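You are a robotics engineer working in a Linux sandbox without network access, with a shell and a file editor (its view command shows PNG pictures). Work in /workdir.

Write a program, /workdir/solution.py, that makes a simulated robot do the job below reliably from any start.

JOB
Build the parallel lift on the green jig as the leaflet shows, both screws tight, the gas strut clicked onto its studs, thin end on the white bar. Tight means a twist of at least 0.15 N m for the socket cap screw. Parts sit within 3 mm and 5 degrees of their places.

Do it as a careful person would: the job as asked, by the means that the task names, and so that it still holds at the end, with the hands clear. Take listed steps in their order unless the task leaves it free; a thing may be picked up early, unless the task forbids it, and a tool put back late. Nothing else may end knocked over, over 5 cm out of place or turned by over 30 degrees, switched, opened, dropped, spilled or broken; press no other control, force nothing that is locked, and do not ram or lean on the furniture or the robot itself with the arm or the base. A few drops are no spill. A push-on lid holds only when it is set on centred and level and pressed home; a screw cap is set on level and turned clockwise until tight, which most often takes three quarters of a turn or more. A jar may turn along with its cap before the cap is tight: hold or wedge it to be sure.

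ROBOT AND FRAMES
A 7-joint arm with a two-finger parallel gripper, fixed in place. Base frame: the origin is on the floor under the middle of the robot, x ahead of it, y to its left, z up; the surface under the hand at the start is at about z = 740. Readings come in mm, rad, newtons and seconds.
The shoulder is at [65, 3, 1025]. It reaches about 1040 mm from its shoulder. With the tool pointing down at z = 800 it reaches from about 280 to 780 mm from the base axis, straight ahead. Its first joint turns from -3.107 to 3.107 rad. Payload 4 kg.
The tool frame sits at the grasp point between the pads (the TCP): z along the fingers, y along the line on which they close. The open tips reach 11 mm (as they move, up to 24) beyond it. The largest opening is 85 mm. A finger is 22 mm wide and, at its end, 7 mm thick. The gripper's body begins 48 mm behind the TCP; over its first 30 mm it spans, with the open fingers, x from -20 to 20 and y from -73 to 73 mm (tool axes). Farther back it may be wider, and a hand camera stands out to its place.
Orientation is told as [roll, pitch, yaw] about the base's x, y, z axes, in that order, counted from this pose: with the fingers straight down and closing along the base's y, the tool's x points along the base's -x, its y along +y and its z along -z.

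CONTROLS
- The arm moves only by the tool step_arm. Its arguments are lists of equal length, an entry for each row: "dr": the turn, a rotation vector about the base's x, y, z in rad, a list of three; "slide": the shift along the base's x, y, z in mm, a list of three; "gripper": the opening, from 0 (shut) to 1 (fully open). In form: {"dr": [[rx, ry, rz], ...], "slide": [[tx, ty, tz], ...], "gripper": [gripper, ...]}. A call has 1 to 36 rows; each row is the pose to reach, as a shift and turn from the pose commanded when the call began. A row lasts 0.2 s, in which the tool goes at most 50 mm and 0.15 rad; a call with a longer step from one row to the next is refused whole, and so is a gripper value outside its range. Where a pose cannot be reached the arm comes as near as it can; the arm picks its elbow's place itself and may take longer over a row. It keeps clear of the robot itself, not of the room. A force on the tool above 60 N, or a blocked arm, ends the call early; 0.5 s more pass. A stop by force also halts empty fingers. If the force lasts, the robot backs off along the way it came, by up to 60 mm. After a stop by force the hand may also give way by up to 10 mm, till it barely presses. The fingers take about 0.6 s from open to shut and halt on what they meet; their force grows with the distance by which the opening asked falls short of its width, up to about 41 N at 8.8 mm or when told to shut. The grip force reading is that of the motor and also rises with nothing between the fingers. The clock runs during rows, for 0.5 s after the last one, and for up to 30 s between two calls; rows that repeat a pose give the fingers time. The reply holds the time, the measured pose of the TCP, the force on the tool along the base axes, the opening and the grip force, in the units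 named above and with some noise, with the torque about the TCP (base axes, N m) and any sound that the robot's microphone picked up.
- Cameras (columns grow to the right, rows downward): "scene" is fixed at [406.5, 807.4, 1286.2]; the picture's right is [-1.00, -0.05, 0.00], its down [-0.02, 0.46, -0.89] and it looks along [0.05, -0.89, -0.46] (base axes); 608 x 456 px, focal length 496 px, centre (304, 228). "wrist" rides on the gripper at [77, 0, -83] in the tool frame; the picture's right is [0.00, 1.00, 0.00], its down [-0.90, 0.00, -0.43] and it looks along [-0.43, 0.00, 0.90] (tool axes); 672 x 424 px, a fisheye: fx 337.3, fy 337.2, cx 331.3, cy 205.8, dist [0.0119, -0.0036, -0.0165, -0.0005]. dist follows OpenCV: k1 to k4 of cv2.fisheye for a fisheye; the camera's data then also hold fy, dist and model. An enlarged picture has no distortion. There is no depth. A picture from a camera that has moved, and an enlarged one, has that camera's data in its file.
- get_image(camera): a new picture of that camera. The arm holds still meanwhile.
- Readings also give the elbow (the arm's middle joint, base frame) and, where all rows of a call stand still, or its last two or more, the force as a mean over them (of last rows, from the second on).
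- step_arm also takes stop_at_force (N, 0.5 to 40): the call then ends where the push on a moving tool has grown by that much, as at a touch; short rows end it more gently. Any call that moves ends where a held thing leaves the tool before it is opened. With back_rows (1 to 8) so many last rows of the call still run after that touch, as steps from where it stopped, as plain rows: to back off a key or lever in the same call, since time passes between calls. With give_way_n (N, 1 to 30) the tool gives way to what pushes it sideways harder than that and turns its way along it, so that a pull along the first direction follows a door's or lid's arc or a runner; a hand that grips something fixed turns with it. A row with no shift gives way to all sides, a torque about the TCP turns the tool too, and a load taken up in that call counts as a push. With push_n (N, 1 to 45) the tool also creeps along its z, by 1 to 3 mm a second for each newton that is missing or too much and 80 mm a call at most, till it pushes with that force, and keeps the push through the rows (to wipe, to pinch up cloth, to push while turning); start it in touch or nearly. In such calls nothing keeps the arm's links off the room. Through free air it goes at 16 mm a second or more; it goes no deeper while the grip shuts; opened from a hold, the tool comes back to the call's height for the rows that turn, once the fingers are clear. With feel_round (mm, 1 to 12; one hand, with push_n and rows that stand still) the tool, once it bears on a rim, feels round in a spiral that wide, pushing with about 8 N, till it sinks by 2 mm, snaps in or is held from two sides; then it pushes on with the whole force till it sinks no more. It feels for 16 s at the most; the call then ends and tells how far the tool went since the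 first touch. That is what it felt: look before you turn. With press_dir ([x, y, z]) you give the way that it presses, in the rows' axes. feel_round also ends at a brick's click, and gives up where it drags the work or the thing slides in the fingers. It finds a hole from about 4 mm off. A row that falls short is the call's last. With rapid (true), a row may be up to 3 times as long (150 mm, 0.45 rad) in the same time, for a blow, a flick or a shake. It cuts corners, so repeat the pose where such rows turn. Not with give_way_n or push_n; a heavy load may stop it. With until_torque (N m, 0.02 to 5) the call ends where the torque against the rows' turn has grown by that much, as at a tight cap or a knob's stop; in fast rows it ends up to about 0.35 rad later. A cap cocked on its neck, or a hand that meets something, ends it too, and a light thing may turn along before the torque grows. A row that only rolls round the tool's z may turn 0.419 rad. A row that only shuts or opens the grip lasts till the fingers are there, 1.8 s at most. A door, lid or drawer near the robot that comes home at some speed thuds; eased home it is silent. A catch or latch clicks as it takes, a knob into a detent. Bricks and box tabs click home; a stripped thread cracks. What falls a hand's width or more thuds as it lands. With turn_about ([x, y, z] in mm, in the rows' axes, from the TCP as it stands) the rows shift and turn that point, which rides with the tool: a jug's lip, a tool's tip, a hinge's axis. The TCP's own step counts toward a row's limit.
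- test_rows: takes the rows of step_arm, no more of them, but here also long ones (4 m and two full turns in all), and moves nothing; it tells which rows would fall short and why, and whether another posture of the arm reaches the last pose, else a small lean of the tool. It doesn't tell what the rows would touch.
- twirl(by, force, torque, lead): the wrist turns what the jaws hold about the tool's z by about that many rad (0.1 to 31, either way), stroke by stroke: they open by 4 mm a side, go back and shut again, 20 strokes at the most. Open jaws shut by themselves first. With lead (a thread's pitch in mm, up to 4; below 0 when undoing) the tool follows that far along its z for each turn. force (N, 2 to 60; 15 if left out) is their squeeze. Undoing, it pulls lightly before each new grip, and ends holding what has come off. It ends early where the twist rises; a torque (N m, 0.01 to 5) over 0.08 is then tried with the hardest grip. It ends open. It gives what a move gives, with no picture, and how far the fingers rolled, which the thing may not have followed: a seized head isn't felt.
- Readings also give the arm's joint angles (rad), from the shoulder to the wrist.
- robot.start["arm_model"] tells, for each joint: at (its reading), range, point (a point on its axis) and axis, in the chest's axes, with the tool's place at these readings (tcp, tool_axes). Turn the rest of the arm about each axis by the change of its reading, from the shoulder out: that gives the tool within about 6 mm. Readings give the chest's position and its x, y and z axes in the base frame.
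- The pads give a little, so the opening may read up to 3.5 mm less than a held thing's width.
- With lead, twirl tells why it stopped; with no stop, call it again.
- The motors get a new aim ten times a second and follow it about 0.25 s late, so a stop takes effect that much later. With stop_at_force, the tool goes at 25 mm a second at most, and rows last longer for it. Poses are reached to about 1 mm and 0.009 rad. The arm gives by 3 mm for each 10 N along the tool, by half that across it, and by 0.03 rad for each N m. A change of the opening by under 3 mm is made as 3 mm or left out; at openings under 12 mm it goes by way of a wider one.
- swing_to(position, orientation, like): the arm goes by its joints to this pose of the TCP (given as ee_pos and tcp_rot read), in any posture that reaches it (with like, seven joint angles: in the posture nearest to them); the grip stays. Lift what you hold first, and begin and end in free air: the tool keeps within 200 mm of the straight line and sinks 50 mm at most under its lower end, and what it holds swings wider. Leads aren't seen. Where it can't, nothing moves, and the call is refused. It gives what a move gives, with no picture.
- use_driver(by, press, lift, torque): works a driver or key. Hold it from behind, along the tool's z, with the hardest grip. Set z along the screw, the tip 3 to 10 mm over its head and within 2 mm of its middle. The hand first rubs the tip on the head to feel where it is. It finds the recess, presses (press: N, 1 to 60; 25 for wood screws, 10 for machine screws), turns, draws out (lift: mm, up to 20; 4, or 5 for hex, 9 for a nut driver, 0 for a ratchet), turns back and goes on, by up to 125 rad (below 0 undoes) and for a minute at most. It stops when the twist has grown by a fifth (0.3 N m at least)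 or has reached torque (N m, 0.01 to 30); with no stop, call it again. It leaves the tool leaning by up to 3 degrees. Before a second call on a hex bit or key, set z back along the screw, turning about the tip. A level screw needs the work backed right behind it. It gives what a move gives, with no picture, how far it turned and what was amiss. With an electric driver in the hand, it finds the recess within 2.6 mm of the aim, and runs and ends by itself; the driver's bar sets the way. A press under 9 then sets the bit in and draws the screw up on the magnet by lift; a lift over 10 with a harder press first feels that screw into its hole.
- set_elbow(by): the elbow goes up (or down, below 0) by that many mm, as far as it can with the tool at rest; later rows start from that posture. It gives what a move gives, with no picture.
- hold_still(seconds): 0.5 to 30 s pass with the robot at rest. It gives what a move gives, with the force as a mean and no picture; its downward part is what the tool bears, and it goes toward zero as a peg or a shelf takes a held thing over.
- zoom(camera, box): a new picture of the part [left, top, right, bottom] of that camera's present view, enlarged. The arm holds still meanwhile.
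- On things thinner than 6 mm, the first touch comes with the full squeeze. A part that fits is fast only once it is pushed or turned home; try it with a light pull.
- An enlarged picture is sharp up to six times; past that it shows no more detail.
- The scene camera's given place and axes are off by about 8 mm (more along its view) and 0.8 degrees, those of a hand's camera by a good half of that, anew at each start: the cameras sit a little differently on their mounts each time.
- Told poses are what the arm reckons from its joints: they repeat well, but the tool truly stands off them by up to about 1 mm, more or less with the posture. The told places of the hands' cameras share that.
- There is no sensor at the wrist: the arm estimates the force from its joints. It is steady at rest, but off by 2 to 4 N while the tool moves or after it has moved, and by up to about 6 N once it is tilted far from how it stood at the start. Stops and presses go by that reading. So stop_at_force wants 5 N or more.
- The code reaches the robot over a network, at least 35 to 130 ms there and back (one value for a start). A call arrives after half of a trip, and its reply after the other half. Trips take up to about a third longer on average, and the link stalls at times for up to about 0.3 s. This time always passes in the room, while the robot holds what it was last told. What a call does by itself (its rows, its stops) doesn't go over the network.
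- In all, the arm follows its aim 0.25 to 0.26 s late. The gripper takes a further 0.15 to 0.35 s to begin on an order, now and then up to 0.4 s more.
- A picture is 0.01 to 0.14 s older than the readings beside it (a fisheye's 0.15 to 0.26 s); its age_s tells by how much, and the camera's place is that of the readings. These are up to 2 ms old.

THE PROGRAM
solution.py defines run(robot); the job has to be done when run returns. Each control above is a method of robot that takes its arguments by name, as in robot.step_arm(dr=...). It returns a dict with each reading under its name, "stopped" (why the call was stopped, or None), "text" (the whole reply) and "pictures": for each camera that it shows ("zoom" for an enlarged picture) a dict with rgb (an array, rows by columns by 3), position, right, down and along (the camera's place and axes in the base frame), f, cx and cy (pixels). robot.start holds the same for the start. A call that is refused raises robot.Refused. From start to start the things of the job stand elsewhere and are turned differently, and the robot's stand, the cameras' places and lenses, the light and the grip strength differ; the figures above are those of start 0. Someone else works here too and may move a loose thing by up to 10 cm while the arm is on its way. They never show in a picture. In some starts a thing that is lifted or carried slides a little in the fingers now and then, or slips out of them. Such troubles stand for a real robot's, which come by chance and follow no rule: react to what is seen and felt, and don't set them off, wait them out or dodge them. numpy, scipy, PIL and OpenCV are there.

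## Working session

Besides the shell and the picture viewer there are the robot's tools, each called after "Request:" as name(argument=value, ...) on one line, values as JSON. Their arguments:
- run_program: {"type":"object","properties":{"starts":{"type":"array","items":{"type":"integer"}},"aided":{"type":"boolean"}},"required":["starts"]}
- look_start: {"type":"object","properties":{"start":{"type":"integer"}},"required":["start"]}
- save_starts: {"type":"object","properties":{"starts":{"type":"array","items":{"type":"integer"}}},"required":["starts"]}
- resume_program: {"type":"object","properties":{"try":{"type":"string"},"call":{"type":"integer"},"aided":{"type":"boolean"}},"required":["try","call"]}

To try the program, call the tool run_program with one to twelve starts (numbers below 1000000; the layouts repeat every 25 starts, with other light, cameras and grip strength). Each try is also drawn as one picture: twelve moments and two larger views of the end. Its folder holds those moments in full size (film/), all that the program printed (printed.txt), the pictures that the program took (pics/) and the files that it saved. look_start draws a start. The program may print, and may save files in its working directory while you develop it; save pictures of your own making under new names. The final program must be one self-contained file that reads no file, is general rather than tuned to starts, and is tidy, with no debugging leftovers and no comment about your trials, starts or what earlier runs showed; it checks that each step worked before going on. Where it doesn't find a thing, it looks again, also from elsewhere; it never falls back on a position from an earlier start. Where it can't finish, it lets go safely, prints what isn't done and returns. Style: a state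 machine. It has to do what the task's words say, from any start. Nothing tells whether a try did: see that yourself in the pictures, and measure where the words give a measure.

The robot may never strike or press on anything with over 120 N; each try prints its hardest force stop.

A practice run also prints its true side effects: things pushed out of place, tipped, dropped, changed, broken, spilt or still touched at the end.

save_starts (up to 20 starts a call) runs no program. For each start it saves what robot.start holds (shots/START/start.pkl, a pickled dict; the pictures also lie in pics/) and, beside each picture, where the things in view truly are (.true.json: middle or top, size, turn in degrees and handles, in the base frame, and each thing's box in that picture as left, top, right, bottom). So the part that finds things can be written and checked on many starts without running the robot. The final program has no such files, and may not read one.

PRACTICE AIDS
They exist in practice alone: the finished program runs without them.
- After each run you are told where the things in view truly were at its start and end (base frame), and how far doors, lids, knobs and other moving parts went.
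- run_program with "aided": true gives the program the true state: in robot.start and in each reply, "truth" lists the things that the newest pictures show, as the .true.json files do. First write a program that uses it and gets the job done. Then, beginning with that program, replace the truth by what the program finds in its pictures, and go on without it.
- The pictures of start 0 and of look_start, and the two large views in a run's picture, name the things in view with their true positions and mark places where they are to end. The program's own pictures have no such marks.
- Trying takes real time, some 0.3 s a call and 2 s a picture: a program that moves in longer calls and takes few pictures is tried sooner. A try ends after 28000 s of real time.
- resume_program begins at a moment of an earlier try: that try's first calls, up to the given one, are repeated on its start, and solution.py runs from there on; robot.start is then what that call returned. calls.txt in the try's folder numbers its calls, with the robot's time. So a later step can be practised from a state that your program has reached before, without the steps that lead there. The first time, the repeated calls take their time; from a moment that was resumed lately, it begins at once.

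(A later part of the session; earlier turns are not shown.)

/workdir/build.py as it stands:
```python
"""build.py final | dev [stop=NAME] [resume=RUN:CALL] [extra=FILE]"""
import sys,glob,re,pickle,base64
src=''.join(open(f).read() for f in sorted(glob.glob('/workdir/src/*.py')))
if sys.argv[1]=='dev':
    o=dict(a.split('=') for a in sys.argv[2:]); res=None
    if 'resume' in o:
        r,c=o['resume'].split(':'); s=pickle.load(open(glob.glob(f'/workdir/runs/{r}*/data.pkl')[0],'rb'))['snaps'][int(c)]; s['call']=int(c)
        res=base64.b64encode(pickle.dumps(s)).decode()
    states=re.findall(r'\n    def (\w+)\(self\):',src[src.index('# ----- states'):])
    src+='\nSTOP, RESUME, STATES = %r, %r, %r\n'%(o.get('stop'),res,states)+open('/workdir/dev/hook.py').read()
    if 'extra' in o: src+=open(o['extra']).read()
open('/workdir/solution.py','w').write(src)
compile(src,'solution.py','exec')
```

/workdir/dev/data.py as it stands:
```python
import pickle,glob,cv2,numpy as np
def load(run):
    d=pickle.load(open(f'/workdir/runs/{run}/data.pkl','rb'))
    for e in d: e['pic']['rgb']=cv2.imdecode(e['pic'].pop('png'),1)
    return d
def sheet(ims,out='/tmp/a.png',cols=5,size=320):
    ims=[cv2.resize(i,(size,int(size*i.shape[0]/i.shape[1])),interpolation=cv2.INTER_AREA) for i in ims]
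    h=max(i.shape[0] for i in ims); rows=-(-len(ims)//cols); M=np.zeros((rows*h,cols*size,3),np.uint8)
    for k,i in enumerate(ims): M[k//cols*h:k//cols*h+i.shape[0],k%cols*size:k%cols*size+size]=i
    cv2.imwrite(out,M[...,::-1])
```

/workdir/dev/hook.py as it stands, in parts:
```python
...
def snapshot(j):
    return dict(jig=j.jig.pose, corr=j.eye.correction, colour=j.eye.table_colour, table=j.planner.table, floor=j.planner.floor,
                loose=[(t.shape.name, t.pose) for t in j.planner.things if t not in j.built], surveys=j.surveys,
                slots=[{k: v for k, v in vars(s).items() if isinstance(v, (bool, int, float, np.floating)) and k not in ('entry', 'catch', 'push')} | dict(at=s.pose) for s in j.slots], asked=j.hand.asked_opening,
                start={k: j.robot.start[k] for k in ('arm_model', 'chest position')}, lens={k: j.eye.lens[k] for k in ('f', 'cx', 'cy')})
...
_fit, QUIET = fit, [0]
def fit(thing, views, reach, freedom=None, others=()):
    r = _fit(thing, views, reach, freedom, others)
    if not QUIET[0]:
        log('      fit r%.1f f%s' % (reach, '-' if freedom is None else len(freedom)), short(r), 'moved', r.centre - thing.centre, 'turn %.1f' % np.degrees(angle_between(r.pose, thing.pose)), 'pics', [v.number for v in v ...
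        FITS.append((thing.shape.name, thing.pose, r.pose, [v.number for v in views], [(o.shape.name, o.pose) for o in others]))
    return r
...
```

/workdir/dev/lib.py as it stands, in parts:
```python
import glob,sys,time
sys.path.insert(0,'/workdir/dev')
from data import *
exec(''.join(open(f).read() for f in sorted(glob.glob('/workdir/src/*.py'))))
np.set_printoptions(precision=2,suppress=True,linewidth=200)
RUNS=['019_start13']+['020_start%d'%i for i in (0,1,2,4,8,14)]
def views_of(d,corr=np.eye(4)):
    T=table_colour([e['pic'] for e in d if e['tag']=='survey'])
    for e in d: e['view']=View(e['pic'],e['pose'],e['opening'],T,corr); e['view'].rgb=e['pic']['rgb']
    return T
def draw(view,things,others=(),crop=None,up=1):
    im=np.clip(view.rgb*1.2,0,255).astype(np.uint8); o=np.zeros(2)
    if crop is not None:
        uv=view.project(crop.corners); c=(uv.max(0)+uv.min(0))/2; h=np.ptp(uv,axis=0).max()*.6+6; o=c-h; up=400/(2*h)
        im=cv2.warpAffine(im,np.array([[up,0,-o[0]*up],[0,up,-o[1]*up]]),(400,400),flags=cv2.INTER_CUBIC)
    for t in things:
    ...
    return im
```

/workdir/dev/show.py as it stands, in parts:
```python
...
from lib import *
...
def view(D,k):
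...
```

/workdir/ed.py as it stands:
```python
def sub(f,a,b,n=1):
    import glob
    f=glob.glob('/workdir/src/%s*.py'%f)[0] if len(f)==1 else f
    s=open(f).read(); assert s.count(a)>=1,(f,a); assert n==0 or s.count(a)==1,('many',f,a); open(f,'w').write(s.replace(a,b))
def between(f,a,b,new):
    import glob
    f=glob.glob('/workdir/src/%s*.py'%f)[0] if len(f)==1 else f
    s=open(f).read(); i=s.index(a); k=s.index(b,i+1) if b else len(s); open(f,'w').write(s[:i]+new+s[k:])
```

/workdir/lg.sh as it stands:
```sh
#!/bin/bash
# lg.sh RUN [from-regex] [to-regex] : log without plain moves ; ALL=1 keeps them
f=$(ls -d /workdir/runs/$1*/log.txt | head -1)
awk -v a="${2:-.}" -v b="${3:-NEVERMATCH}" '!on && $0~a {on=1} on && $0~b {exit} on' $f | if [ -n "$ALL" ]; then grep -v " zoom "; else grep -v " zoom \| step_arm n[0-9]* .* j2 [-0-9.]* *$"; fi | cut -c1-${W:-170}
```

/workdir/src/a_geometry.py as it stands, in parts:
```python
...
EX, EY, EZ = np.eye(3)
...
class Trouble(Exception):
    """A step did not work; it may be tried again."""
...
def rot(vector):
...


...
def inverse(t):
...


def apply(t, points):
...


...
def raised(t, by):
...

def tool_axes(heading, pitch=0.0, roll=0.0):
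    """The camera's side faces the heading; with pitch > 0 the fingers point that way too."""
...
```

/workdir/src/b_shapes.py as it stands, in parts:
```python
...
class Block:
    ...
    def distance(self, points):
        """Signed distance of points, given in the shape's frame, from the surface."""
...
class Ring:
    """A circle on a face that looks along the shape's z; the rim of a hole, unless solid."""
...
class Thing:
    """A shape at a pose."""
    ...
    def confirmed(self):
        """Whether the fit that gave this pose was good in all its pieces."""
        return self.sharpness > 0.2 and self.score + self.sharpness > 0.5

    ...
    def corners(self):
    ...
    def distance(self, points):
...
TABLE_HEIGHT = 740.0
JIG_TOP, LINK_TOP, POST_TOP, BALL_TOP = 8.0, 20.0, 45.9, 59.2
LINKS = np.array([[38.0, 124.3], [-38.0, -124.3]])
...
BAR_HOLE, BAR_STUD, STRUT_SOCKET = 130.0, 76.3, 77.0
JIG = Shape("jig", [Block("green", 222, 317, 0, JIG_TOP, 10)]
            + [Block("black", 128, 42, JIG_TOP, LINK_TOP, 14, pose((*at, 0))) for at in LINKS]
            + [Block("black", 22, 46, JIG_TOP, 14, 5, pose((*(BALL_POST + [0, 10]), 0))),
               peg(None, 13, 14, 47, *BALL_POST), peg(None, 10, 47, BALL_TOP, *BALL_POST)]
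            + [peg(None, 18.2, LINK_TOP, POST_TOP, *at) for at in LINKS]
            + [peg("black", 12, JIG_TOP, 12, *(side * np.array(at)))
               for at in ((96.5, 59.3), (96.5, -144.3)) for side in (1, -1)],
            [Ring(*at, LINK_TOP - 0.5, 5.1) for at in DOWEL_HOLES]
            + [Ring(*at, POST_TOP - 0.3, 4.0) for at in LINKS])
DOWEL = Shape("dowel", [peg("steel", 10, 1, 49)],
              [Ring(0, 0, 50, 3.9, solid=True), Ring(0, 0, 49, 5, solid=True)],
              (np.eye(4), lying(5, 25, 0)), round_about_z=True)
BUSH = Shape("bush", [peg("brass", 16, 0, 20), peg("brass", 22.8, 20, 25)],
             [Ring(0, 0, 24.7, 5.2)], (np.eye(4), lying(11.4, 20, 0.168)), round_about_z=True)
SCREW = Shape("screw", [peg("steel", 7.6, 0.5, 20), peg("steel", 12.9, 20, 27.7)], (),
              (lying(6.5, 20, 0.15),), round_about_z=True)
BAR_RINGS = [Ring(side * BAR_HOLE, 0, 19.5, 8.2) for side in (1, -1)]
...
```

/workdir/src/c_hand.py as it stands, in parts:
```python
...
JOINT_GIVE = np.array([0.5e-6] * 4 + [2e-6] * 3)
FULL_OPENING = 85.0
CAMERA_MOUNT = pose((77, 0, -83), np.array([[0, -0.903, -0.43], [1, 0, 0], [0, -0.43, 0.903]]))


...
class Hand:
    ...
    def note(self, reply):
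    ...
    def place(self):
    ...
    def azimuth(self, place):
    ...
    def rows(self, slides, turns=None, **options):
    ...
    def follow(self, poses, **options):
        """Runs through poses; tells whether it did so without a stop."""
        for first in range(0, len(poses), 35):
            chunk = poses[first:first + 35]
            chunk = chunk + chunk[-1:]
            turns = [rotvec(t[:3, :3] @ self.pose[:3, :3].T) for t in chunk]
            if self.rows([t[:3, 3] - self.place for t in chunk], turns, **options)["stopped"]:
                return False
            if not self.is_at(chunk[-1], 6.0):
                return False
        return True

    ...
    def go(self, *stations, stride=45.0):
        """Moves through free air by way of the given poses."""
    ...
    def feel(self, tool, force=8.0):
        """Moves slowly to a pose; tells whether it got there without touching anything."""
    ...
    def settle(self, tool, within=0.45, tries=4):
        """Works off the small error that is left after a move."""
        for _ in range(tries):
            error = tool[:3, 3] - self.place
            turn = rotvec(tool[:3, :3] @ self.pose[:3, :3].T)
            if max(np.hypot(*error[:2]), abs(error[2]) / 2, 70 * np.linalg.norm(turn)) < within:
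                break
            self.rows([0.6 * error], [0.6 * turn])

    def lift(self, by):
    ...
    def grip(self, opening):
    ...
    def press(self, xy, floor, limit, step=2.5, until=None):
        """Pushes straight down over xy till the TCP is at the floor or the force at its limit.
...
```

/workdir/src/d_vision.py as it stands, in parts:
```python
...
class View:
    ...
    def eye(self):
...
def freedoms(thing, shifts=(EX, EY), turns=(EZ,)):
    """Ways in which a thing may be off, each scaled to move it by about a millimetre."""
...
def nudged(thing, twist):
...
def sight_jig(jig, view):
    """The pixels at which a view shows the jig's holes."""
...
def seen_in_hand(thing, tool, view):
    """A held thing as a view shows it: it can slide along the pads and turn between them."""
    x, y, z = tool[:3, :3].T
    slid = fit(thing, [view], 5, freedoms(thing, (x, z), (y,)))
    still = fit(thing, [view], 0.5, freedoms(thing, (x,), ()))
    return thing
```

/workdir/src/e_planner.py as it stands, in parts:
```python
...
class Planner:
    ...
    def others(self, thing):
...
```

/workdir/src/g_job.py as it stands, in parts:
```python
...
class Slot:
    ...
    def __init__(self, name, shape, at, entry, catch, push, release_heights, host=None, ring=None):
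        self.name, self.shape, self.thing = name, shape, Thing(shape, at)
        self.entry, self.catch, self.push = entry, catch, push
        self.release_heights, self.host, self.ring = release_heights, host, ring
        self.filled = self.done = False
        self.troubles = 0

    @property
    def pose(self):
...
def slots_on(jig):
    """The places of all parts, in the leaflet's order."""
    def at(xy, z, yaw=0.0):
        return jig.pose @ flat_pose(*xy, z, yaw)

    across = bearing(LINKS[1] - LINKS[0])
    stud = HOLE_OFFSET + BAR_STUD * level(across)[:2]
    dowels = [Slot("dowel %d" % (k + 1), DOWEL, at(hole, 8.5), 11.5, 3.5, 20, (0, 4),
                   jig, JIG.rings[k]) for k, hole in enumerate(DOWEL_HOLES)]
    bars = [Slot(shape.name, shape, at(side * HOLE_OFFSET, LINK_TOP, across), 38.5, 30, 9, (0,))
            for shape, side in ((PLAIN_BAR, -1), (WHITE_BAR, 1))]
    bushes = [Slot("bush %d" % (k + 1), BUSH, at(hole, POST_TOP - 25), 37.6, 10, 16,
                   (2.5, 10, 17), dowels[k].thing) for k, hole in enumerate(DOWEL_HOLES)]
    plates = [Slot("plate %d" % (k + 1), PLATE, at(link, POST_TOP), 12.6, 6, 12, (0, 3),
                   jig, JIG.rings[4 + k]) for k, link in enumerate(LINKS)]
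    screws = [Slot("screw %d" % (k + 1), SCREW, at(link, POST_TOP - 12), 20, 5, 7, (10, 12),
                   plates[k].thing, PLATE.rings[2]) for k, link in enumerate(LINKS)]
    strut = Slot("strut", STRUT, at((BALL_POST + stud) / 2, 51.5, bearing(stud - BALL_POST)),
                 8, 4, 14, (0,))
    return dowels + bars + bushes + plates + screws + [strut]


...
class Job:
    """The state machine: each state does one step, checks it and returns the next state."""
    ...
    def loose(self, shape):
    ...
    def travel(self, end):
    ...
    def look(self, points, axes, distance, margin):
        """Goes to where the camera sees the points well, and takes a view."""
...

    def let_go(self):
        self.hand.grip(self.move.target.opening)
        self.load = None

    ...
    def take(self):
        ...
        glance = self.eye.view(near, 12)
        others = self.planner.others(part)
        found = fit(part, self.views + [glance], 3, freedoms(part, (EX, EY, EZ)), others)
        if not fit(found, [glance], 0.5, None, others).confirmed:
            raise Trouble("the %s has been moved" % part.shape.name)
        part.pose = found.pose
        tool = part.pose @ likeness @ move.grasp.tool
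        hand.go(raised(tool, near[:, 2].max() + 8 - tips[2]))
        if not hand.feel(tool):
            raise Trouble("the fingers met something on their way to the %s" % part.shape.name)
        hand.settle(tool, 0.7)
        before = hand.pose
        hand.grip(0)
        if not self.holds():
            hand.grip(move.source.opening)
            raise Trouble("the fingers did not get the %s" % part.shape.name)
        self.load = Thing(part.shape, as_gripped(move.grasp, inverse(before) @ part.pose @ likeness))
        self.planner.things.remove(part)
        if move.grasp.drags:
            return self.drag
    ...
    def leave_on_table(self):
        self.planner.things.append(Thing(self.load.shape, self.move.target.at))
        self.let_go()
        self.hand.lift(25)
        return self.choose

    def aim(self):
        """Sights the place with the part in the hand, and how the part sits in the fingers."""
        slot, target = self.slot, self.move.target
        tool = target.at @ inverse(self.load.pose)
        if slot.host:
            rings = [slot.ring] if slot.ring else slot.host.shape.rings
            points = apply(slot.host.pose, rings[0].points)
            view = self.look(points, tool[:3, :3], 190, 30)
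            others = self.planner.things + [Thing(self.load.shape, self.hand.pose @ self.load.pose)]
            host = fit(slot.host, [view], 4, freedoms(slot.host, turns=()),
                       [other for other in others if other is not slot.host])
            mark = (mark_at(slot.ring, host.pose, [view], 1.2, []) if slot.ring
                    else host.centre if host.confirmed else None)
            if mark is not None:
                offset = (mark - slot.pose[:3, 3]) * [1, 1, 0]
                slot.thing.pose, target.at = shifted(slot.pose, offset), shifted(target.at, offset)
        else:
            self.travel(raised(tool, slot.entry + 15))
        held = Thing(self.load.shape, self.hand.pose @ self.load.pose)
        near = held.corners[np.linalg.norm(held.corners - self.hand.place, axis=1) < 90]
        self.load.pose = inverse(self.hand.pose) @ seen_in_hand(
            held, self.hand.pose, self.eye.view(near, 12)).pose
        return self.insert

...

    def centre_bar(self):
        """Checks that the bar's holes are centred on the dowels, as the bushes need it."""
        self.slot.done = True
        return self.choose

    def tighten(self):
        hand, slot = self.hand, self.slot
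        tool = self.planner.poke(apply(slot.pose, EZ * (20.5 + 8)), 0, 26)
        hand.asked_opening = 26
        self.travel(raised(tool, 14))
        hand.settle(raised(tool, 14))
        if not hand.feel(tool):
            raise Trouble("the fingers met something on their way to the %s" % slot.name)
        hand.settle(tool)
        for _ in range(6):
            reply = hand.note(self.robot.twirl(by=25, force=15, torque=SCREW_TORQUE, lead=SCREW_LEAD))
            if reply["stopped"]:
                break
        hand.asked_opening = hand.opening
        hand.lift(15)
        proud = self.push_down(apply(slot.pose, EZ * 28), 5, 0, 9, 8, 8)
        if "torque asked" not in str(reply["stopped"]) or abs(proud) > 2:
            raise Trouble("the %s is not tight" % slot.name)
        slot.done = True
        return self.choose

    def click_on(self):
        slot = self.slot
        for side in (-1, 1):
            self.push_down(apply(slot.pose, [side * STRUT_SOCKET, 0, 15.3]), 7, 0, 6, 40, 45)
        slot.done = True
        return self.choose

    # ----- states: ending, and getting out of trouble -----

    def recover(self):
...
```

View /tmp/a.png

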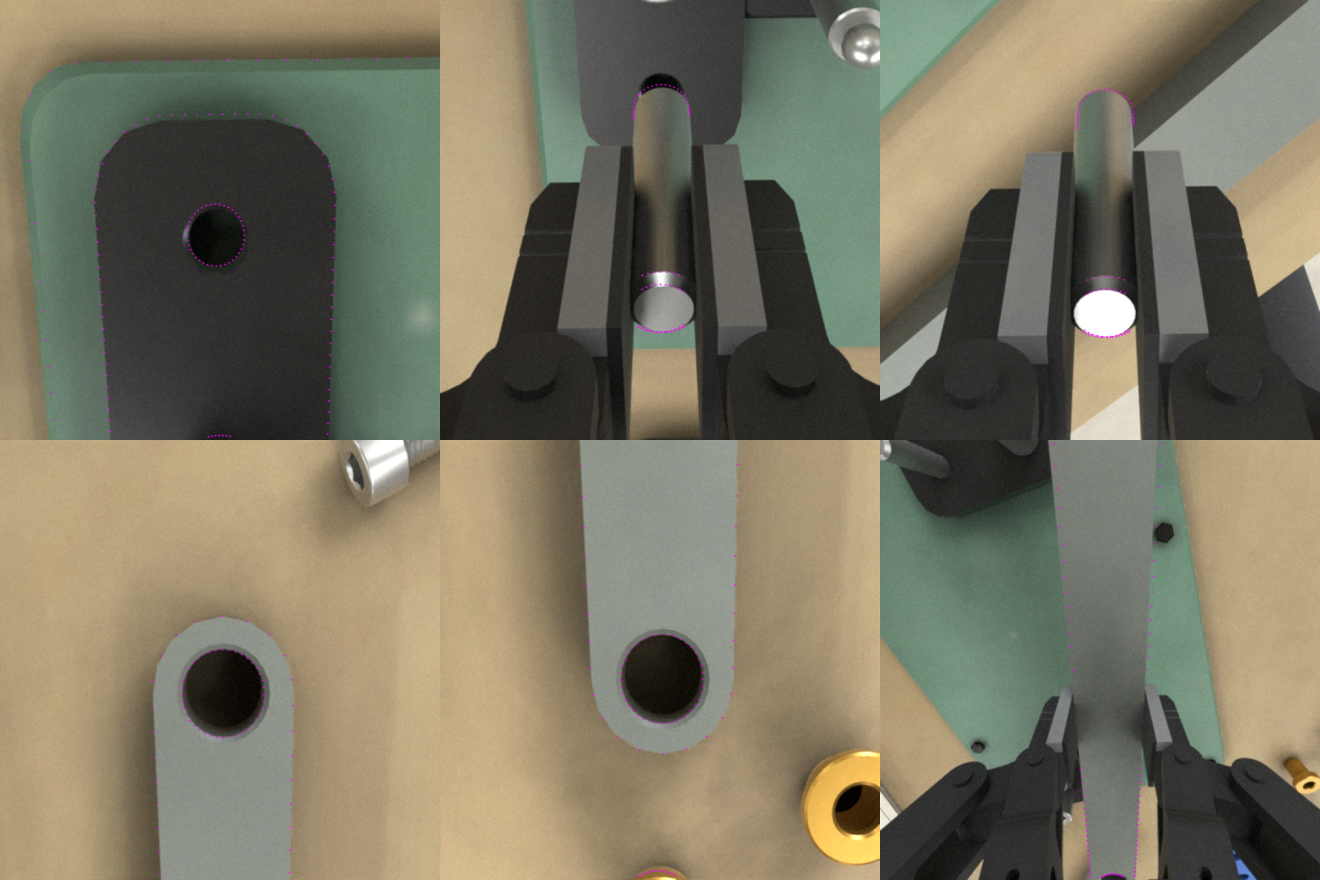

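```bash
cd /workdir; cat > dev/x1.py <<'EOF'

def experiment(j):
    for part in j.loose(DOWEL)+j.loose(BUSH)[:2]:
        axes=tool_axes(j.hand.azimuth(part.centre)); j.hand.asked_opening=30
        out=[]
        for step in (0,1):
            if step==0: v=j.look(part.corners,axes,200,25)
            else:
                j.travel(pose(part.centre*[1,1,0]+EZ*(part.corners[:,2].max()+46),axes)); v=j.eye.view(part.corners,12)
            p0=j.hand.place.copy(); j.hand.note(j.robot.hold_still(seconds=1.0)); w=j.eye.view(part.corners,25 if step==0 else 12)
            a,b=[_fit(part,[x],3,None,j.planner.others(part)).centre for x in (v,w)]
            print(part.shape.name,step,'first',a[:2],'later-first',(b-a)[:2],'arm moved',j.hand.place-p0,'eye',w.eye-v.eye)
Job.choose=experiment
EOF
python3 build.py dev resume=023:44 extra=dev/x1.py
cat > dev/t10.py <<'EOF'
from lib import *
C=pickle.load(open('cal.pkl','rb'))
for r in RUNS:
    d=load(r); T=views_of(d); J=Thing(JIG,C[r][1].copy()); J.pose[2,3]=740
    S=sum([sight_jig(J,e['view']) for e in d if e['tag'] in('jig','cal')],[]); views=list({id(s[0]):s[0] for s in S}.values())
    def mis(x):
        c=pose(x[:3],rot(x[3:6]/1000)); at=nudged(J,np.r_[0,0,x[6]/1000,x[7:9],0]); E=[x[:3]/6,x[3:6]/10,x[11:]/.4]
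        for v,p,px in S:
            q=apply(inverse(v.told@c),apply(at,p)+EZ*(x[9] if p[2]<30 else x[10])+x[11:].reshape(-1,3)[views.index(v)])
            E.append((q[:2]-(px-v.middle)/v.f*q[2])/.15)
        return np.concatenate(E)
    x=least_squares(mis,np.zeros(11+3*len(views)),loss='soft_l1',f_scale=2.).x; print(r,'hole ring z %.2f post ring z %.2f'%(19.5+x[9],45.6+x[10]))
EOF
cd dev; python3 t10.py
```

```text
019_start13 hole ring z 18.38 post ring z 44.58
020_start0 hole ring z 18.24 post ring z 44.52
020_start1 hole ring z 18.26 post ring z 44.76
020_start2 hole ring z 19.17 post ring z 45.41
020_start4 hole ring z 17.66 post ring z 44.08
020_start8 hole ring z 18.16 post ring z 44.48
020_start14 hole ring z 19.39 post ring z 45.80
```

Request:
resume_program(try="023_start0", call=44)

```text
start 0: the program ran to its end; ended at 123 s after 48 calls; force stops 0; side effects: none; picture: runs/025_start0/film.png
truly, at the start (base frame, mm): ground pivot dowel middle [428.0, 203.0, 769.0], turned -86.0 degrees; flanged bush middle [686.0, -3.0, 753.0], turned -159.0 degrees; ground pivot dowel middle [432.0, 153.0, 769.0], turned -86.0 degrees; flanged bush middle [401.0, 275.0, 753.0], turned 113.0 degrees; ground pivot dowel middle [435.0, 103.0, 769.0], turned -86.0 degrees; flanged bush middle [378.0, -45.0, 753.0], turned -4.0 degrees; ground pivot dowel middle [439.0, 53.0, 769.0], turned -86.0 degrees; flanged bush middle [419.0, -20.0, 753.0], turned 174.0 degrees; plain lift bar middle [418.0, -200.0, 750.0], turned -90.0 degrees; studded lift bar middle [696.0, 156.0, 760.0], turned 54.0 degrees; lift side plate middle [572.0, -500.0, 760.0], turned -14.0 degrees; lift side plate middle [642.0, -518.0, 760.0], turned -14.0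 degrees; socket cap screw middle [380.0, -375.0, 745.0], turned 148.0 degrees; socket cap screw middle [436.0, -399.0, 745.0], turned -163.0 degrees; short gas strut middle [612.0, -373.0, 749.0], turned 0.0 degrees; pin and bush board middle [461.0, 130.0, 747.0], turned -86.0 degrees
truly, at the end (base frame, mm): ground pivot dowel middle [428.0, 203.0, 769.0], turned -86.0 degrees; flanged bush middle [686.0, -3.0, 753.0], turned -159.0 degrees; ground pivot dowel middle [432.0, 153.0, 769.0], turned -86.0 degrees; flanged bush middle [401.0, 275.0, 753.0], turned 113.0 degrees; ground pivot dowel middle [435.0, 103.0, 769.0], turned -86.0 degrees; ground pivot dowel middle [439.0, 53.0, 769.0], turned -86.0 degrees; flanged bush middle [419.0, -20.0, 753.0], turned 174.0 degrees; plain lift bar middle [418.0, -200.0, 750.0], turned -90.0 degrees; studded lift bar middle [696.0, 156.0, 760.0], turned 54.0 degrees; lift side plate middle [572.0, -500.0, 760.0], turned -14.0 degrees; lift side plate middle [642.0, -518.0, 760.0], turned -14.0 degrees; socket cap screw middle [380.0, -375.0, 745.0], turned 148.0 degrees; socket cap screw middle [436.0, -399.0, 745.0], turned -163.0 degrees; short gas strut middle [612.0, -373.0, 749.0], turned 0.0 degrees; pin and bush board middle [461.0, 130.0, 747.0], turned -86.0 degrees
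dowel 0 first [428.62 202.42] later-first [0.24 0.11] arm moved [ 0.6 -0.4 -0.1] eye [ 0.39 -0.29  0.  ]
dowel 1 first [428.34 201.78] later-first [0.09 0.25] arm moved [-0.1 -0.2  0.4] eye [-0.19 -0.2   0.49]
dowel 0 first [432.66 152.49] later-first [-0.17 -0.22] arm moved [ 0.3  0.2 -0.1] eye [ 0.3  0.2 -0.2]
dowel 1 first [431.35 151.9 ] later-first [0.36 0.36] arm moved [-0.1 -0.1  0.4] eye [-0.19 -0.1   0.4 ]
dowel 0 first [439.06  52.98] later-first [ 0.23 -0.21] arm moved [ 0.   0.3 -0.2] eye [ 0.1   0.49 -0.3 ]
dowel 1 first [438.36  52.79] later-first [ 0.32 -0.32] arm moved [0.  0.  0.2] eye [-0.09 -0.1   0.2 ]
dowel 0 first [435.55 102.25] later-first [0.3  0.03] arm moved [ 0.3 -0.2 -0.3] eye [ 0.39 -0.29 -0.2 ]
dowel 1 first [434.94 102.08] later-first [0.31 0.22] arm moved [-0.3 -0.2  0.3] eye [-0.29 -0.1   0.4 ]
bush 0 first [686.81  -2.86] later-first [-0.06 -0.18] arm moved [-0.1  0.  -0.2] eye [-0.1 -0.  -0.3]
bush 1 first [686.58  -3.73] later-first [-0.11  0.22] arm moved [-0.1 -0.1  0.3] eye [-0.09  0.    0.5 ]
bush 0 first [402.19 274.82] later-first [-0.23  0.11] arm moved [ 0.3 -0.1 -0.2] eye [ 0.39 -0.1  -0.2 ]
bush 1 first [401.8  274.31] later-first [0.01 0.26] arm moved [ 0.1 -0.1  0.3] eye [ 0.  -0.1  0.3]
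```

```bash
cd /workdir; python3 - <<'EOF'
from ed import *
sub('b','Ring(*at, LINK_TOP - 0.5, 5.1)','Ring(*at, LINK_TOP - 1.4, 5.1)')
sub('b','Ring(*at, POST_TOP - 0.3, 4.0)','Ring(*at, POST_TOP - 0.7, 4.0)')
sub('b','8.0, 20.0, 45.9, 59.2','8.0, 20.0, 45.5, 59.2')
sub('c','''        for first in range(0, len(poses), 35):
            chunk = poses[first:first + 35]
            chunk = chunk + chunk[-1:]
''','''        for first in range(0, len(poses), 36 - SETTLING_ROWS):
            chunk = poses[first:first + 36 - SETTLING_ROWS]
            chunk = chunk + chunk[-1:] * SETTLING_ROWS
''')
sub('c','FULL_OPENING = 85.0\n','FULL_OPENING = 85.0\nSETTLING_ROWS = 4\n')
sub('c','self.rows([0.6 * error], [0.6 * turn])','self.rows([0.75 * error] * SETTLING_ROWS, [0.75 * turn] * SETTLING_ROWS)')
sub('g','at(hole, 8.5), 11.5, 3.5','at(hole, JIG_TOP), 12, 3.5')
sub('g','across), 38.5','across), 38')
sub('g','[view], 1.2, [])','[view], 1.8, [])')
sub('g','''        self.filled = self.done = False
''','''        self.filled = self.done = False
        self.proud = 0.0
        self.let_go_at = None
''')
sub('g','''        self.let_go()
        slot.filled, slot.proud = True, hand.pressed_to - seat
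''','''        slot.filled, slot.proud, slot.let_go_at = True, hand.pressed_to - seat, hand.pose
        self.let_go()
''')
between('g','    def centre_bar','    def tighten','''    def centre_bar(self):
        """Centres the bar's holes on the dowels, as the bushes need it."""
        hand, slot, offsets = self.hand, self.slot, []
        for ring in BAR_RINGS:
            points = apply(slot.pose, ring.points)
            dowel = min((thing for thing in self.built if thing.shape is DOWEL),
                        key=lambda thing: thing.distance(points).mean())
            view = self.look(points, tool_axes(hand.azimuth(points[0])), 200, 16)
            dowel = fit(dowel, [view], 3, None, [self.jig, slot.thing])
            bar = fit(slot.thing, [view], 4.5, freedoms(slot.thing, turns=()), [dowel])
            if not (bar.confirmed and dowel.confirmed):
                raise Trouble("the %s is not seen on its dowels" % slot.name)
            offsets.append((apply(bar.pose, ring.centre) - dowel.centre) * [1, 1, 0])
        print(slot.name, offsets)
        if np.linalg.norm(offsets, axis=1).max() < 1.0:
            slot.done = True
            return self.choose
        tool, opening = slot.let_go_at, 40
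        hand.asked_opening = opening
        self.travel(raised(tool, 24))
        self.reach_down(tool)
        along = slot.pose[:3, 0]
        shift = along * (along @ (hand.place - tool[:3, 3])) - np.mean(offsets, axis=0)
        turn = np.cross(offsets[0] - offsets[1], along) / (2 * BAR_HOLE)
        tool = pose(tool[:3, 3] + shift, rot(turn) @ tool[:3, :3])
        hand.grip(0)
        hand.go(raised(tool, 4))
        hand.settle(raised(tool, 2.5), 0.3)
        hand.press(tool[:2, 3], tool[2, 3] - 1, 5, step=1.5)
        slot.let_go_at = hand.pose
        hand.grip(opening)
        hand.lift(25)
        return self.centre_bar

''')
sub('g','''        if not hand.feel(tool):
            raise Trouble("the fingers met something on their way to the %s" % part.shape.name)
        hand.settle(tool, 0.7)
''','''        self.reach_down(tool)
''')
sub('g','''        if not hand.feel(tool):
            raise Trouble("the fingers met something on their way to the %s" % slot.name)
        hand.settle(tool)
''','''        self.reach_down(tool)
''')
sub('g','''    def let_go(self):''','''    def reach_down(self, tool):
        if not self.hand.feel(tool):
            raise Trouble("the open fingers met something")
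        self.hand.settle(tool, 0.7)

    def let_go(self):''')
sub('/workdir/dev/hook.py',"isinstance(v, (bool, int, float, np.floating)) and","isinstance(v, (bool, int, float, np.floating, np.ndarray)) and")
EOF
python3 build.py dev
```

```text
(no output)
```

Request:
run_program(starts=[0], aided=true)

```text
start 0: the program ran to its end; ended at 867 s after 684 calls; force stops 0; side effects: none; picture: runs/026_start0/film.png
truly, at the start (base frame, mm): ground pivot dowel middle [428.0, 203.0, 769.0], turned -86.0 degrees; flanged bush middle [686.0, -3.0, 753.0], turned -159.0 degrees; ground pivot dowel middle [432.0, 153.0, 769.0], turned -86.0 degrees; flanged bush middle [401.0, 275.0, 753.0], turned 113.0 degrees; ground pivot dowel middle [435.0, 103.0, 769.0], turned -86.0 degrees; flanged bush middle [378.0, -45.0, 753.0], turned -4.0 degrees; ground pivot dowel middle [439.0, 53.0, 769.0], turned -86.0 degrees; flanged bush middle [419.0, -20.0, 753.0], turned 174.0 degrees; plain lift bar middle [418.0, -200.0, 750.0], turned -90.0 degrees; studded lift bar middle [696.0, 156.0, 760.0], turned 54.0 degrees; lift side plate middle [572.0, -500.0, 760.0], turned -14.0 degrees; lift side plate middle [642.0, -518.0, 760.0], turned -14.0 degrees; socket cap screw middle [380.0, -375.0, 745.0], turned 148.0 degrees; socket cap screw middle [436.0, -399.0, 745.0], turned -163.0 degrees; short gas strut middle [612.0, -373.0, 749.0], turned 0.0 degrees; pin and bush board middle [461.0, 130.0, 747.0], turned -86.0 degrees
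truly, at the end (base frame, mm): plain lift bar middle [550.0, -200.0, 770.0], turned -107.0 degrees; studded lift bar middle [640.0, -200.0, 780.0], turned -107.0 degrees; lift side plate middle [633.0, -76.0, 790.0], turned 90.0 degrees; lift side plate middle [556.0, -325.0, 790.0], turned 90.0 degrees; socket cap screw middle [380.0, -375.0, 745.0], turned 148.0 degrees; socket cap screw middle [436.0, -399.0, 745.0], turned -163.0 degrees; short gas strut middle [612.0, -373.0, 749.0], turned 0.0 degrees; screw and key board middle [437.0, -552.0, 751.0], turned -99.0 degrees; t-handle hex key middle [429.0, -601.0, 795.0], turned -99.0 degrees; side plate rest middle [608.0, -509.0, 748.0], turned -104.0 degrees
plain bar [array([0.04, 0.63, 0.  ]), array([0.  , 0.71, 0.  ])]
white bar [array([-0.23, -0.46,  0.  ]), array([-0.89, -0.96,  0.  ])]
white bar [array([-0.11,  0.61,  0.  ]), array([-1.02,  0.17,  0.  ])]
white bar [array([ 0.01, -0.15,  0.  ]), array([-1.82, -0.36,  0.  ])]
white bar [array([-1.07,  0.8 ,  0.  ]), array([-0.78, -0.02,  0.  ])]
white bar [array([0.02, 0.31, 0.  ]), array([ 0.45, -0.52,  0.  ])]
take: the screw has been moved
Not done: screw 1, screw 2, strut
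```

```bash
cd /workdir; W=500 ./lg.sh 026 measure_jig | grep  "PUSHED\|!!\|TEXT\|cal \|r3.0 f[34]\|snap\|Error" | sed 's/yaw.*moved/ /' | cut -c1-420
```

```text
   PUSHED proud 0.78
   cal [1.34 0.14 9.3 ] [ 4.16 -0.29 11.74] jig [ 595.53 -200.75  769.72] yaw 0.0 sc 0.72 sh 0.00 wk 0.00 share 0.00
      fit r3.0 f3 dowel [432.9  152.48 770.11]   [ 0.07 -0.03  0.49] turn 0.0 pics [17, 18]
   PUSHED proud -0.02
      fit r3.0 f3 dowel [429.13 202.19 770.14]   [0.01 0.01 0.52] turn 0.0 pics [21, 22]
   PUSHED proud -0.42
      fit r3.0 f3 dowel [436.22 101.66 770.23]   [-0.02  0.1   0.61] turn 0.0 pics [25, 26]
   PUSHED proud -0.22
      fit r3.0 f3 dowel [439.93  50.66 770.03]   [-0.07 -0.14  0.41] turn 0.0 pics [29, 30]
   PUSHED proud -0.22
      fit r3.0 f4 plain bar [ 418.63 -200.73  750.47]   [-0.01 -0.01  0.36] turn 0.0 pics [33, 34, 35]
      fit r3.0 f4 white bar [696.7  155.78 760.44]   [-0.01  0.06  0.72] turn 0.0 pics [39, 40, 41]
      fit r3.0 f3 bush [686.96  -3.49 752.99]   [0.01 0.   0.37] turn 0.0 pics [53, 54]
   PUSHED proud 0.14
      fit r3.0 f3 bush [402.29 274.55 752.52]   [ 0.1  -0.14 -0.1 ] turn 0.0 pics [57, 58]
   PUSHED proud 0.14
      fit r3.0 f3 bush [420.13 -20.8  752.87]   [ 0.   -0.1   0.25] turn 0.0 pics [61, 62]
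   PUSHED proud -0.06
      fit r3.0 f3 bush [378.98 -45.68 752.7 ]   [ 0.01 -0.1   0.08] turn 0.0 pics [65, 66]
   PUSHED proud -0.06
      fit r3.0 f4 plate [ 573.1  -500.54  760.16]   [-0.08  0.02  0.04] turn 0.0 pics [69, 70]
      TEXT clock: 780.7 | ee_pos: [642.3, -75.7, 808.0] | tcp_rot: [0.002, 0.314, 3.136] | wrist_force: [-0.8, -1.9, -0.6] | mean force: [-1.79, -0.8, 3.76] | ft_torque: [0.21, 0.04, 0.21] | width: 42.0 | finger_force: 40.5 | joint angles: [-0.309, 0.757, -0.244, 1.669, 0.293, 0.435, -0.098] | elbow: [332.1, -93.0, 1331.9] | joints allow a turn about the tool's z of: [4.014, -3.84] | the tool went since the first tou
   PUSHED proud 0.28
      fit r3.0 f4 plate [ 643.03 -517.51  760.34]   [-0.05  0.16  0.22] turn 0.0 pics [73, 74]
   PUSHED proud 0.18
      fit r3.0 f4 screw [ 380.6  -375.44  746.88]   [0.11 0.03 1.2 ] turn 0.2 pics [77, 78]
!! take Trouble('the screw has been moved')
```

```bash
cd /workdir; ALL=1 W=900 ./lg.sh 026 "aim plate 1" "choose plate 1" | sed 's/clock.*turn about//' | cut -c1-330; ./lg.sh 026 "choose screw 1"; cd dev; python3 show.py 026 71 72 77 78
```

```text
== aim plate 1 after call 612
   #613 step_arm n25  pos [565.8 -77.  872.3] F [-1.2 -2.7 -3.2] w 42.0 j2 -0.34  
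      fit r4.0 f2 jig [ 595.46 -200.7   769.72] yaw 0.0 sc 0.43 sh 0.44 wk 0.11 share 0.22 moved [-0.08  0.04  0.  ] turn 0.0 pics [71]
      fit r1.8 f2 mark [633.39 -76.41 784.92] yaw 0.0 sc 0.00 sh 0.70 wk 0.70 share 1.00 moved [ 0.01 -0.03  0.  ] turn 0.0 pics [71]
      fit r5.0 f3 plate [556.16 -76.95 851.91] yaw 0.2 sc 0.64 sh 0.26 wk 0.20 share 0.88 moved [-0.84  0.01 -1.96] turn 2.4 pics [72]
      fit r0.5 f1 plate [555.44 -76.96 853.39] yaw 0.2 sc 0.67 sh 0.23 wk 0.15 share 0.87 moved [-1.56 -0.   -0.48] turn 0.0 pics [72]
== insert plate 1 after call 615
   #616 step_arm n8  pos [642.3 -76.2 824.8] F [-2.1 -2.3 -1.8] w 42.0 j2 -0.27  
   #617 step_arm n1  pos [641.8 -76.6 822. ] F [-2.6 -2.1 -3.4] w 42.0 j2 -0.26  
   #618 step_arm n1  pos [641.8 -76.7 820. ] F [-2.8 -1.7 -1.8] w 42.0 j2 -0.26  
   #619 step_arm n1  pos [642.2 -76.7 819.7] F [-2.9 -2.   2.4] w 42.0 j2 -0.26  
   #620 step_arm n1  pos [642.2 -76.6 819.6] F [-1.  -1.9  4.5] w 42.0 j2 -0.26  
   #621 step_arm n1  pos [642.5 -76.5 819.6] F [-2.  -1.8  7.4] w 42.0 j2 -0.26  
   #622 step_arm n1  pos [642.9 -76.2 819.1] F [-2.1 -1.2 11. ] w 42.0 j2 -0.26  
   #623 step_arm n1  pos [642.4 -75.9 817.3] F [-0.4 -1.  -2.7] w 42.0 j2 -0.26  
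   #624 step_arm n2 {'push_n': 12, 'feel_round': 4, 'press_dir': [0, 0, -1]} pos [642.3 -75.7 808. ] F [-0.8 -1.9 -0.6] w 42.0 j2 -0.24 stopped in row 2: it sank and bears again, or is held from two sides; the commanded pose is now the measured one 
      TEXT  the tool's z of: [4.014, -3.84] | the tool went since the first touch: [-0.6, 0.1, -7.7] | chest position: [0.1, -0.0, 1024.8] | chest axes: [[1.0, 0.0, 0.0], [0.0, 1.0, 0.0], [0.0, 0.0, 1.0]] | stopped in row 2: it sank and bears again, or is held from two sides; the commanded pose is now the measured one
   #625 step_arm n1  pos [642.1 -75.7 813.5] F [ 0.4 -1.4 -5.4] w 42.0 j2 -0.25  
   #626 step_arm n1  pos [642.7 -75.6 811.4] F [-1.2 -1.6 -4.3] w 42.0 j2 -0.25  
   #627 step_arm n1  pos [643.  -75.6 809. ] F [-2.4 -2.4 -2.8] w 42.0 j2 -0.24  
   #628 step_arm n1  pos [643.  -75.7 808. ] F [-2.7 -2.5 -1.5] w 42.0 j2 -0.24  
   #629 step_arm n1  pos [643.  -75.7 808. ] F [-2.2 -2.6 -2.7] w 42.0 j2 -0.24  
   #630 step_arm n2  pos [643.  -75.7 808. ] F [-0.5 -2.4 -0.1] w 55.7 j2 -0.24  
   #631 step_arm n2  pos [642.4 -76.3 828.6] F [-1.3 -2.  -1.2] w 55.7 j2 -0.26  
```

View /tmp/a.png

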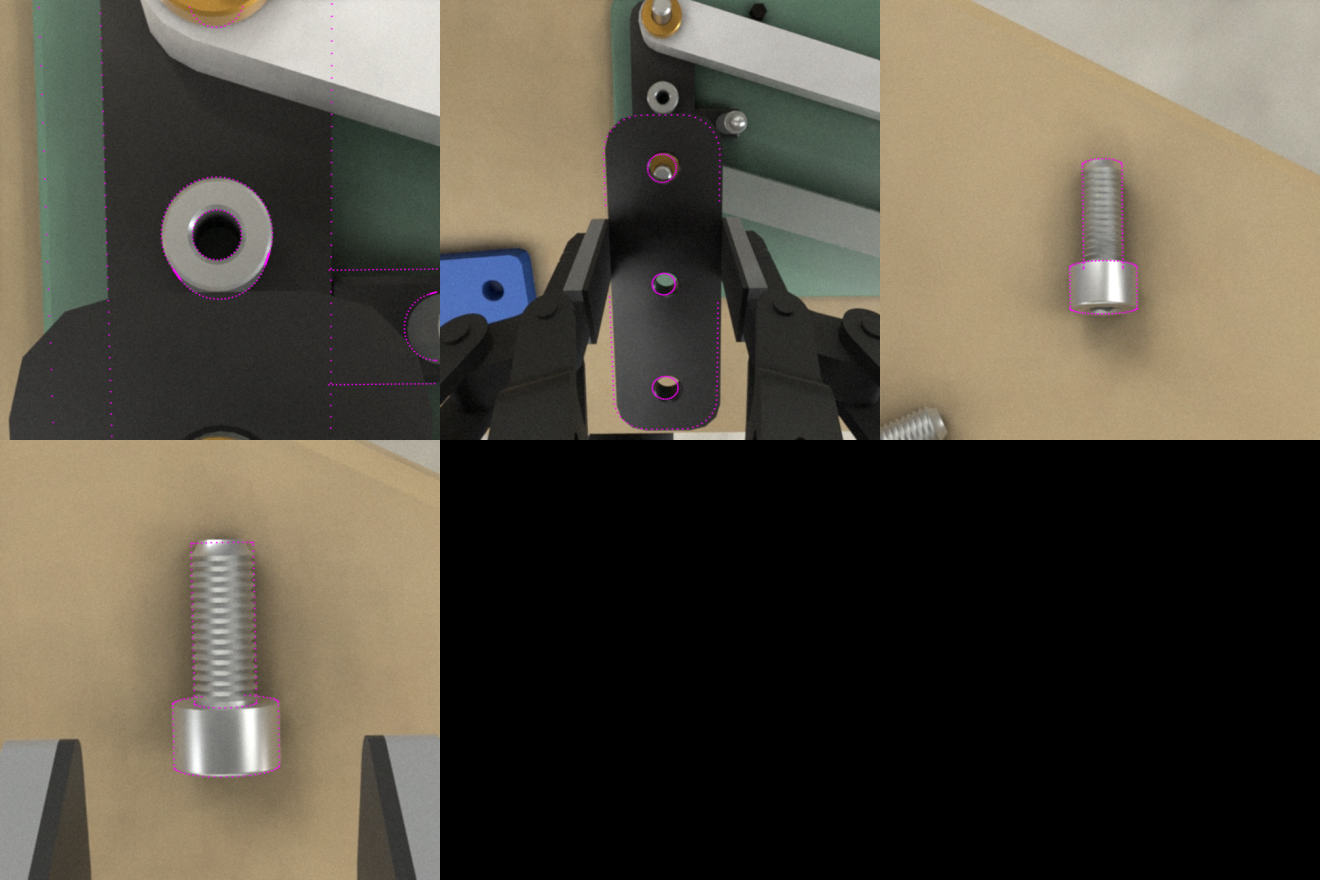

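```bash
cd /workdir; ./lg.sh 026 "choose plate 2 after call 6[7-9]"; grep "fit r0.5 f-\|fit r7" runs/026_start0/log.txt | awk '{print $2,$4,$5}' | paste -d' ' - <(grep "fit r0.5 f-\|fit r7" runs/026_start0/log.txt | sed 's/.* sc/sc/; s/share.*//') | sed 's/\[[0-9.]*//' | paste - - ; grep -A12 "centre_bar white" runs/026_start0/log.txt | grep "fit" | sed 's/yaw.* sc/sc/' | cut -c1-130 | head -8
```

```text
== choose plate 2 after call 671
   move plate [ 643.03 -517.51  760.34] final cost 0.7+0.8+0.4 open 56 56 from [776.94  -0.72 778.3   -1.09  -0.53  -0.28] to [588.58  -0.58 807.8    0.59   0.33  -0.5 ]
== press_home plate 2 after call 671
   PUSHED proud 0.18
== choose plate 2 after call 680
   move screw [ 380.15 -375.65  745.68] final cost 0.3+0.4+1.3 open 27 27 from [497.14  -0.84 767.6   -1.85  -0.24   0.07] to [568.9   -0.1  816.57   2.07  -1.03  -0.56]
   cpu 5 s
== inspect screw 1 after call 680
      fit r7.0 f- screw [ 380.49 -375.47  745.68] yaw 25.5 sc 0.80 sh 0.21 wk 0.17 share 1.00 moved [0.34 0.18 0.  ] turn 0.4 pics [77]
   move screw [ 380.49 -375.47  745.68] final cost 0.3+0.4+1.3 open 27 27 from [497.31  -0.84 767.6   -1.86  -0.24   0.07] to [568.9   -0.1  816.57   2.07  -1.03  -0.56]
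== take screw 1 after call 682
      fit r3.0 f4 screw [ 380.6  -375.44  746.88] yaw 25.7 sc 0.81 sh 0.20 wk 0.14 share 1.00 moved [0.11 0.03 1.2 ] turn 0.2 pics [77, 78]
      fit r0.5 f- screw [ 380.58 -375.41  746.88] yaw 25.9 sc 0.78 sh 0.19 wk 0.12 share 1.00 moved [-0.02  0.03  0.  ] turn 0.2 pics [78]
!! take Trouble('the screw has been moved')
== recover screw 1 after call 684
== give_up screw 1 after call 684
r7.0 dowel  sc 0.94 sh 0.53 wk 0.21 	r0.5 dowel  sc 0.28 sh 0.33 wk 0.24 
r7.0 dowel  sc 0.94 sh 0.53 wk 0.21 	r0.5 dowel  sc 0.39 sh 0.34 wk 0.27 
r7.0 dowel  sc 0.94 sh 0.52 wk 0.23 	r0.5 dowel  sc 0.28 sh 0.34 wk 0.25 
r7.0 dowel  sc 0.94 sh 0.53 wk 0.19 	r0.5 dowel  sc 0.42 sh 0.37 wk 0.32 
r7.0 plain bar sc 0.86 sh 0.56 wk 0.53 	r0.5 plain bar sc 0.89 sh 0.55 wk 0.55 
r7.0 white bar sc 0.88 sh 0.54 wk 0.47 	r0.5 white bar sc 0.86 sh 0.52 wk 0.52 
r7.0 bush  sc 0.84 sh 0.61 wk 0.55 	r0.5 bush  sc 0.77 sh 0.45 wk 0.12 
r7.0 bush  sc 0.84 sh 0.60 wk 0.54 	r0.5 bush  sc 0.76 sh 0.44 wk 0.13 
r7.0 bush  sc 0.84 sh 0.63 wk 0.57 	r0.5 bush  sc 0.77 sh 0.44 wk 0.12 
r7.0 bush  sc 0.86 sh 0.51 wk 0.14 	r0.5 bush  sc 0.79 sh 0.40 wk 0.13 
r7.0 plate  sc 0.95 sh 0.72 wk 0.71 	r0.5 plate  sc 0.94 sh 0.67 wk 0.61 
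r7.0 plate  sc 0.76 sh 0.65 wk 0.59 	r0.5 plate  sc 0.69 sh 0.62 wk 0.55 
r7.0 screw  sc 0.80 sh 0.21 wk 0.17 	r0.5 screw  sc 0.78 sh 0.19 wk 0.12 
      fit r3.0 f- dowel [ 602.88 -325.62  773.62] sc 0.29 sh 0.39 wk 0.18 share 0.63 moved [ 0.23 -0.44  0.  ] turn 0.0 pics [43]
      fit r4.5 f2 white bar [ 640.57 -201.74  779.72] sc 0.29 sh 0.50 wk 0.34 share 0.21 moved [ 0.04 -1.02  0.  ] turn 0.0 pics [
      fit r3.0 f- dowel [679.19 -76.01 773.62] sc 0.16 sh 0.41 wk 0.19 share 0.63 moved [0.63 0.34 0.  ] turn 0.0 pics [44]
      fit r4.5 f2 white bar [ 640.37 -201.31  779.72] sc 0.16 sh 0.51 wk 0.36 share 0.20 moved [-0.16 -0.59  0.  ] turn 0.0 pics [
      fit r3.0 f- dowel [ 603.   -325.68  773.62] sc 0.35 sh 0.39 wk 0.19 share 0.63 moved [ 0.35 -0.49  0.  ] turn 0.0 pics [45]
      fit r4.5 f2 white bar [ 640.81 -200.72  779.72] sc 0.29 sh 0.50 wk 0.34 share 0.21 moved [ 0.28 -0.    0.  ] turn 0.0 pics [
      fit r3.0 f- dowel [679.18 -76.24 773.62] sc 0.32 sh 0.40 wk 0.19 share 0.64 moved [0.63 0.11 0.  ] turn 0.0 pics [46]
      fit r4.5 f2 white bar [ 640.24 -200.41  779.72] sc 0.16 sh 0.51 wk 0.34 share 0.20 moved [-0.29  0.3   0.  ] turn 0.0 pics [
```

```bash
cd /workdir; python3 - <<'EOF'
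from ed import *
sub('b','self.sharpness > 0.2 and self.score + self.sharpness > 0.5','self.sharpness > (0.12 if self.shape is SCREW else 0.22) and self.score + self.sharpness > 0.5')
sub('d','freedoms(thing, (x, z), (y,)))','freedoms(thing, (x, z, y / 8), (y, z / 4)))')
EOF
python3 build.py dev resume=026:680
```

```text
(no output)
```

Request:
resume_program(try="026_start0", call=680, aided=true)

```text
start 0: the program ran to its end; ended at 1449 s after 155 calls; force stops 0; side effects: none; picture: runs/027_start0/film.png
truly, at the start (base frame, mm): ground pivot dowel middle [428.0, 203.0, 769.0], turned -86.0 degrees; flanged bush middle [686.0, -3.0, 753.0], turned -159.0 degrees; ground pivot dowel middle [432.0, 153.0, 769.0], turned -86.0 degrees; flanged bush middle [401.0, 275.0, 753.0], turned 113.0 degrees; ground pivot dowel middle [435.0, 103.0, 769.0], turned -86.0 degrees; flanged bush middle [378.0, -45.0, 753.0], turned -4.0 degrees; ground pivot dowel middle [439.0, 53.0, 769.0], turned -86.0 degrees; flanged bush middle [419.0, -20.0, 753.0], turned 174.0 degrees; plain lift bar middle [418.0, -200.0, 750.0], turned -90.0 degrees; studded lift bar middle [696.0, 156.0, 760.0], turned 54.0 degrees; lift side plate middle [572.0, -500.0, 760.0], turned -14.0 degrees; lift side plate middle [642.0, -518.0, 760.0], turned -14.0 degrees; socket cap screw middle [380.0, -375.0, 745.0], turned 148.0 degrees; socket cap screw middle [436.0, -399.0, 745.0], turned -163.0 degrees; short gas strut middle [612.0, -373.0, 749.0], turned 0.0 degrees; pin and bush board middle [461.0, 130.0, 747.0], turned -86.0 degrees
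truly, at the end (base frame, mm): ground pivot dowel middle [588.0, -76.0, 773.0], turned -107.0 degrees; ground pivot dowel middle [678.0, -76.0, 773.0], turned -107.0 degrees; ground pivot dowel middle [602.0, -325.0, 773.0], turned -128.0 degrees; ground pivot dowel middle [512.0, -324.0, 773.0], turned -129.0 degrees; plain lift bar middle [550.0, -200.0, 770.0], turned -107.0 degrees; studded lift bar middle [640.0, -200.0, 780.0], turned -107.0 degrees; lift side plate middle [633.0, -76.0, 790.0], turned 91.0 degrees; lift side plate middle [556.0, -325.0, 790.0], turned 90.0 degrees; socket cap screw middle [633.0, -76.0, 788.0], turned 80.0 degrees; socket cap screw middle [557.0, -324.0, 788.0], turned 94.0 degrees; short gas strut middle [618.0, -195.0, 800.0], turned -90.0 degrees; pin and bush board middle [462.0, 128.0, 747.0], turned -86.0 degrees
The lift is built.
```

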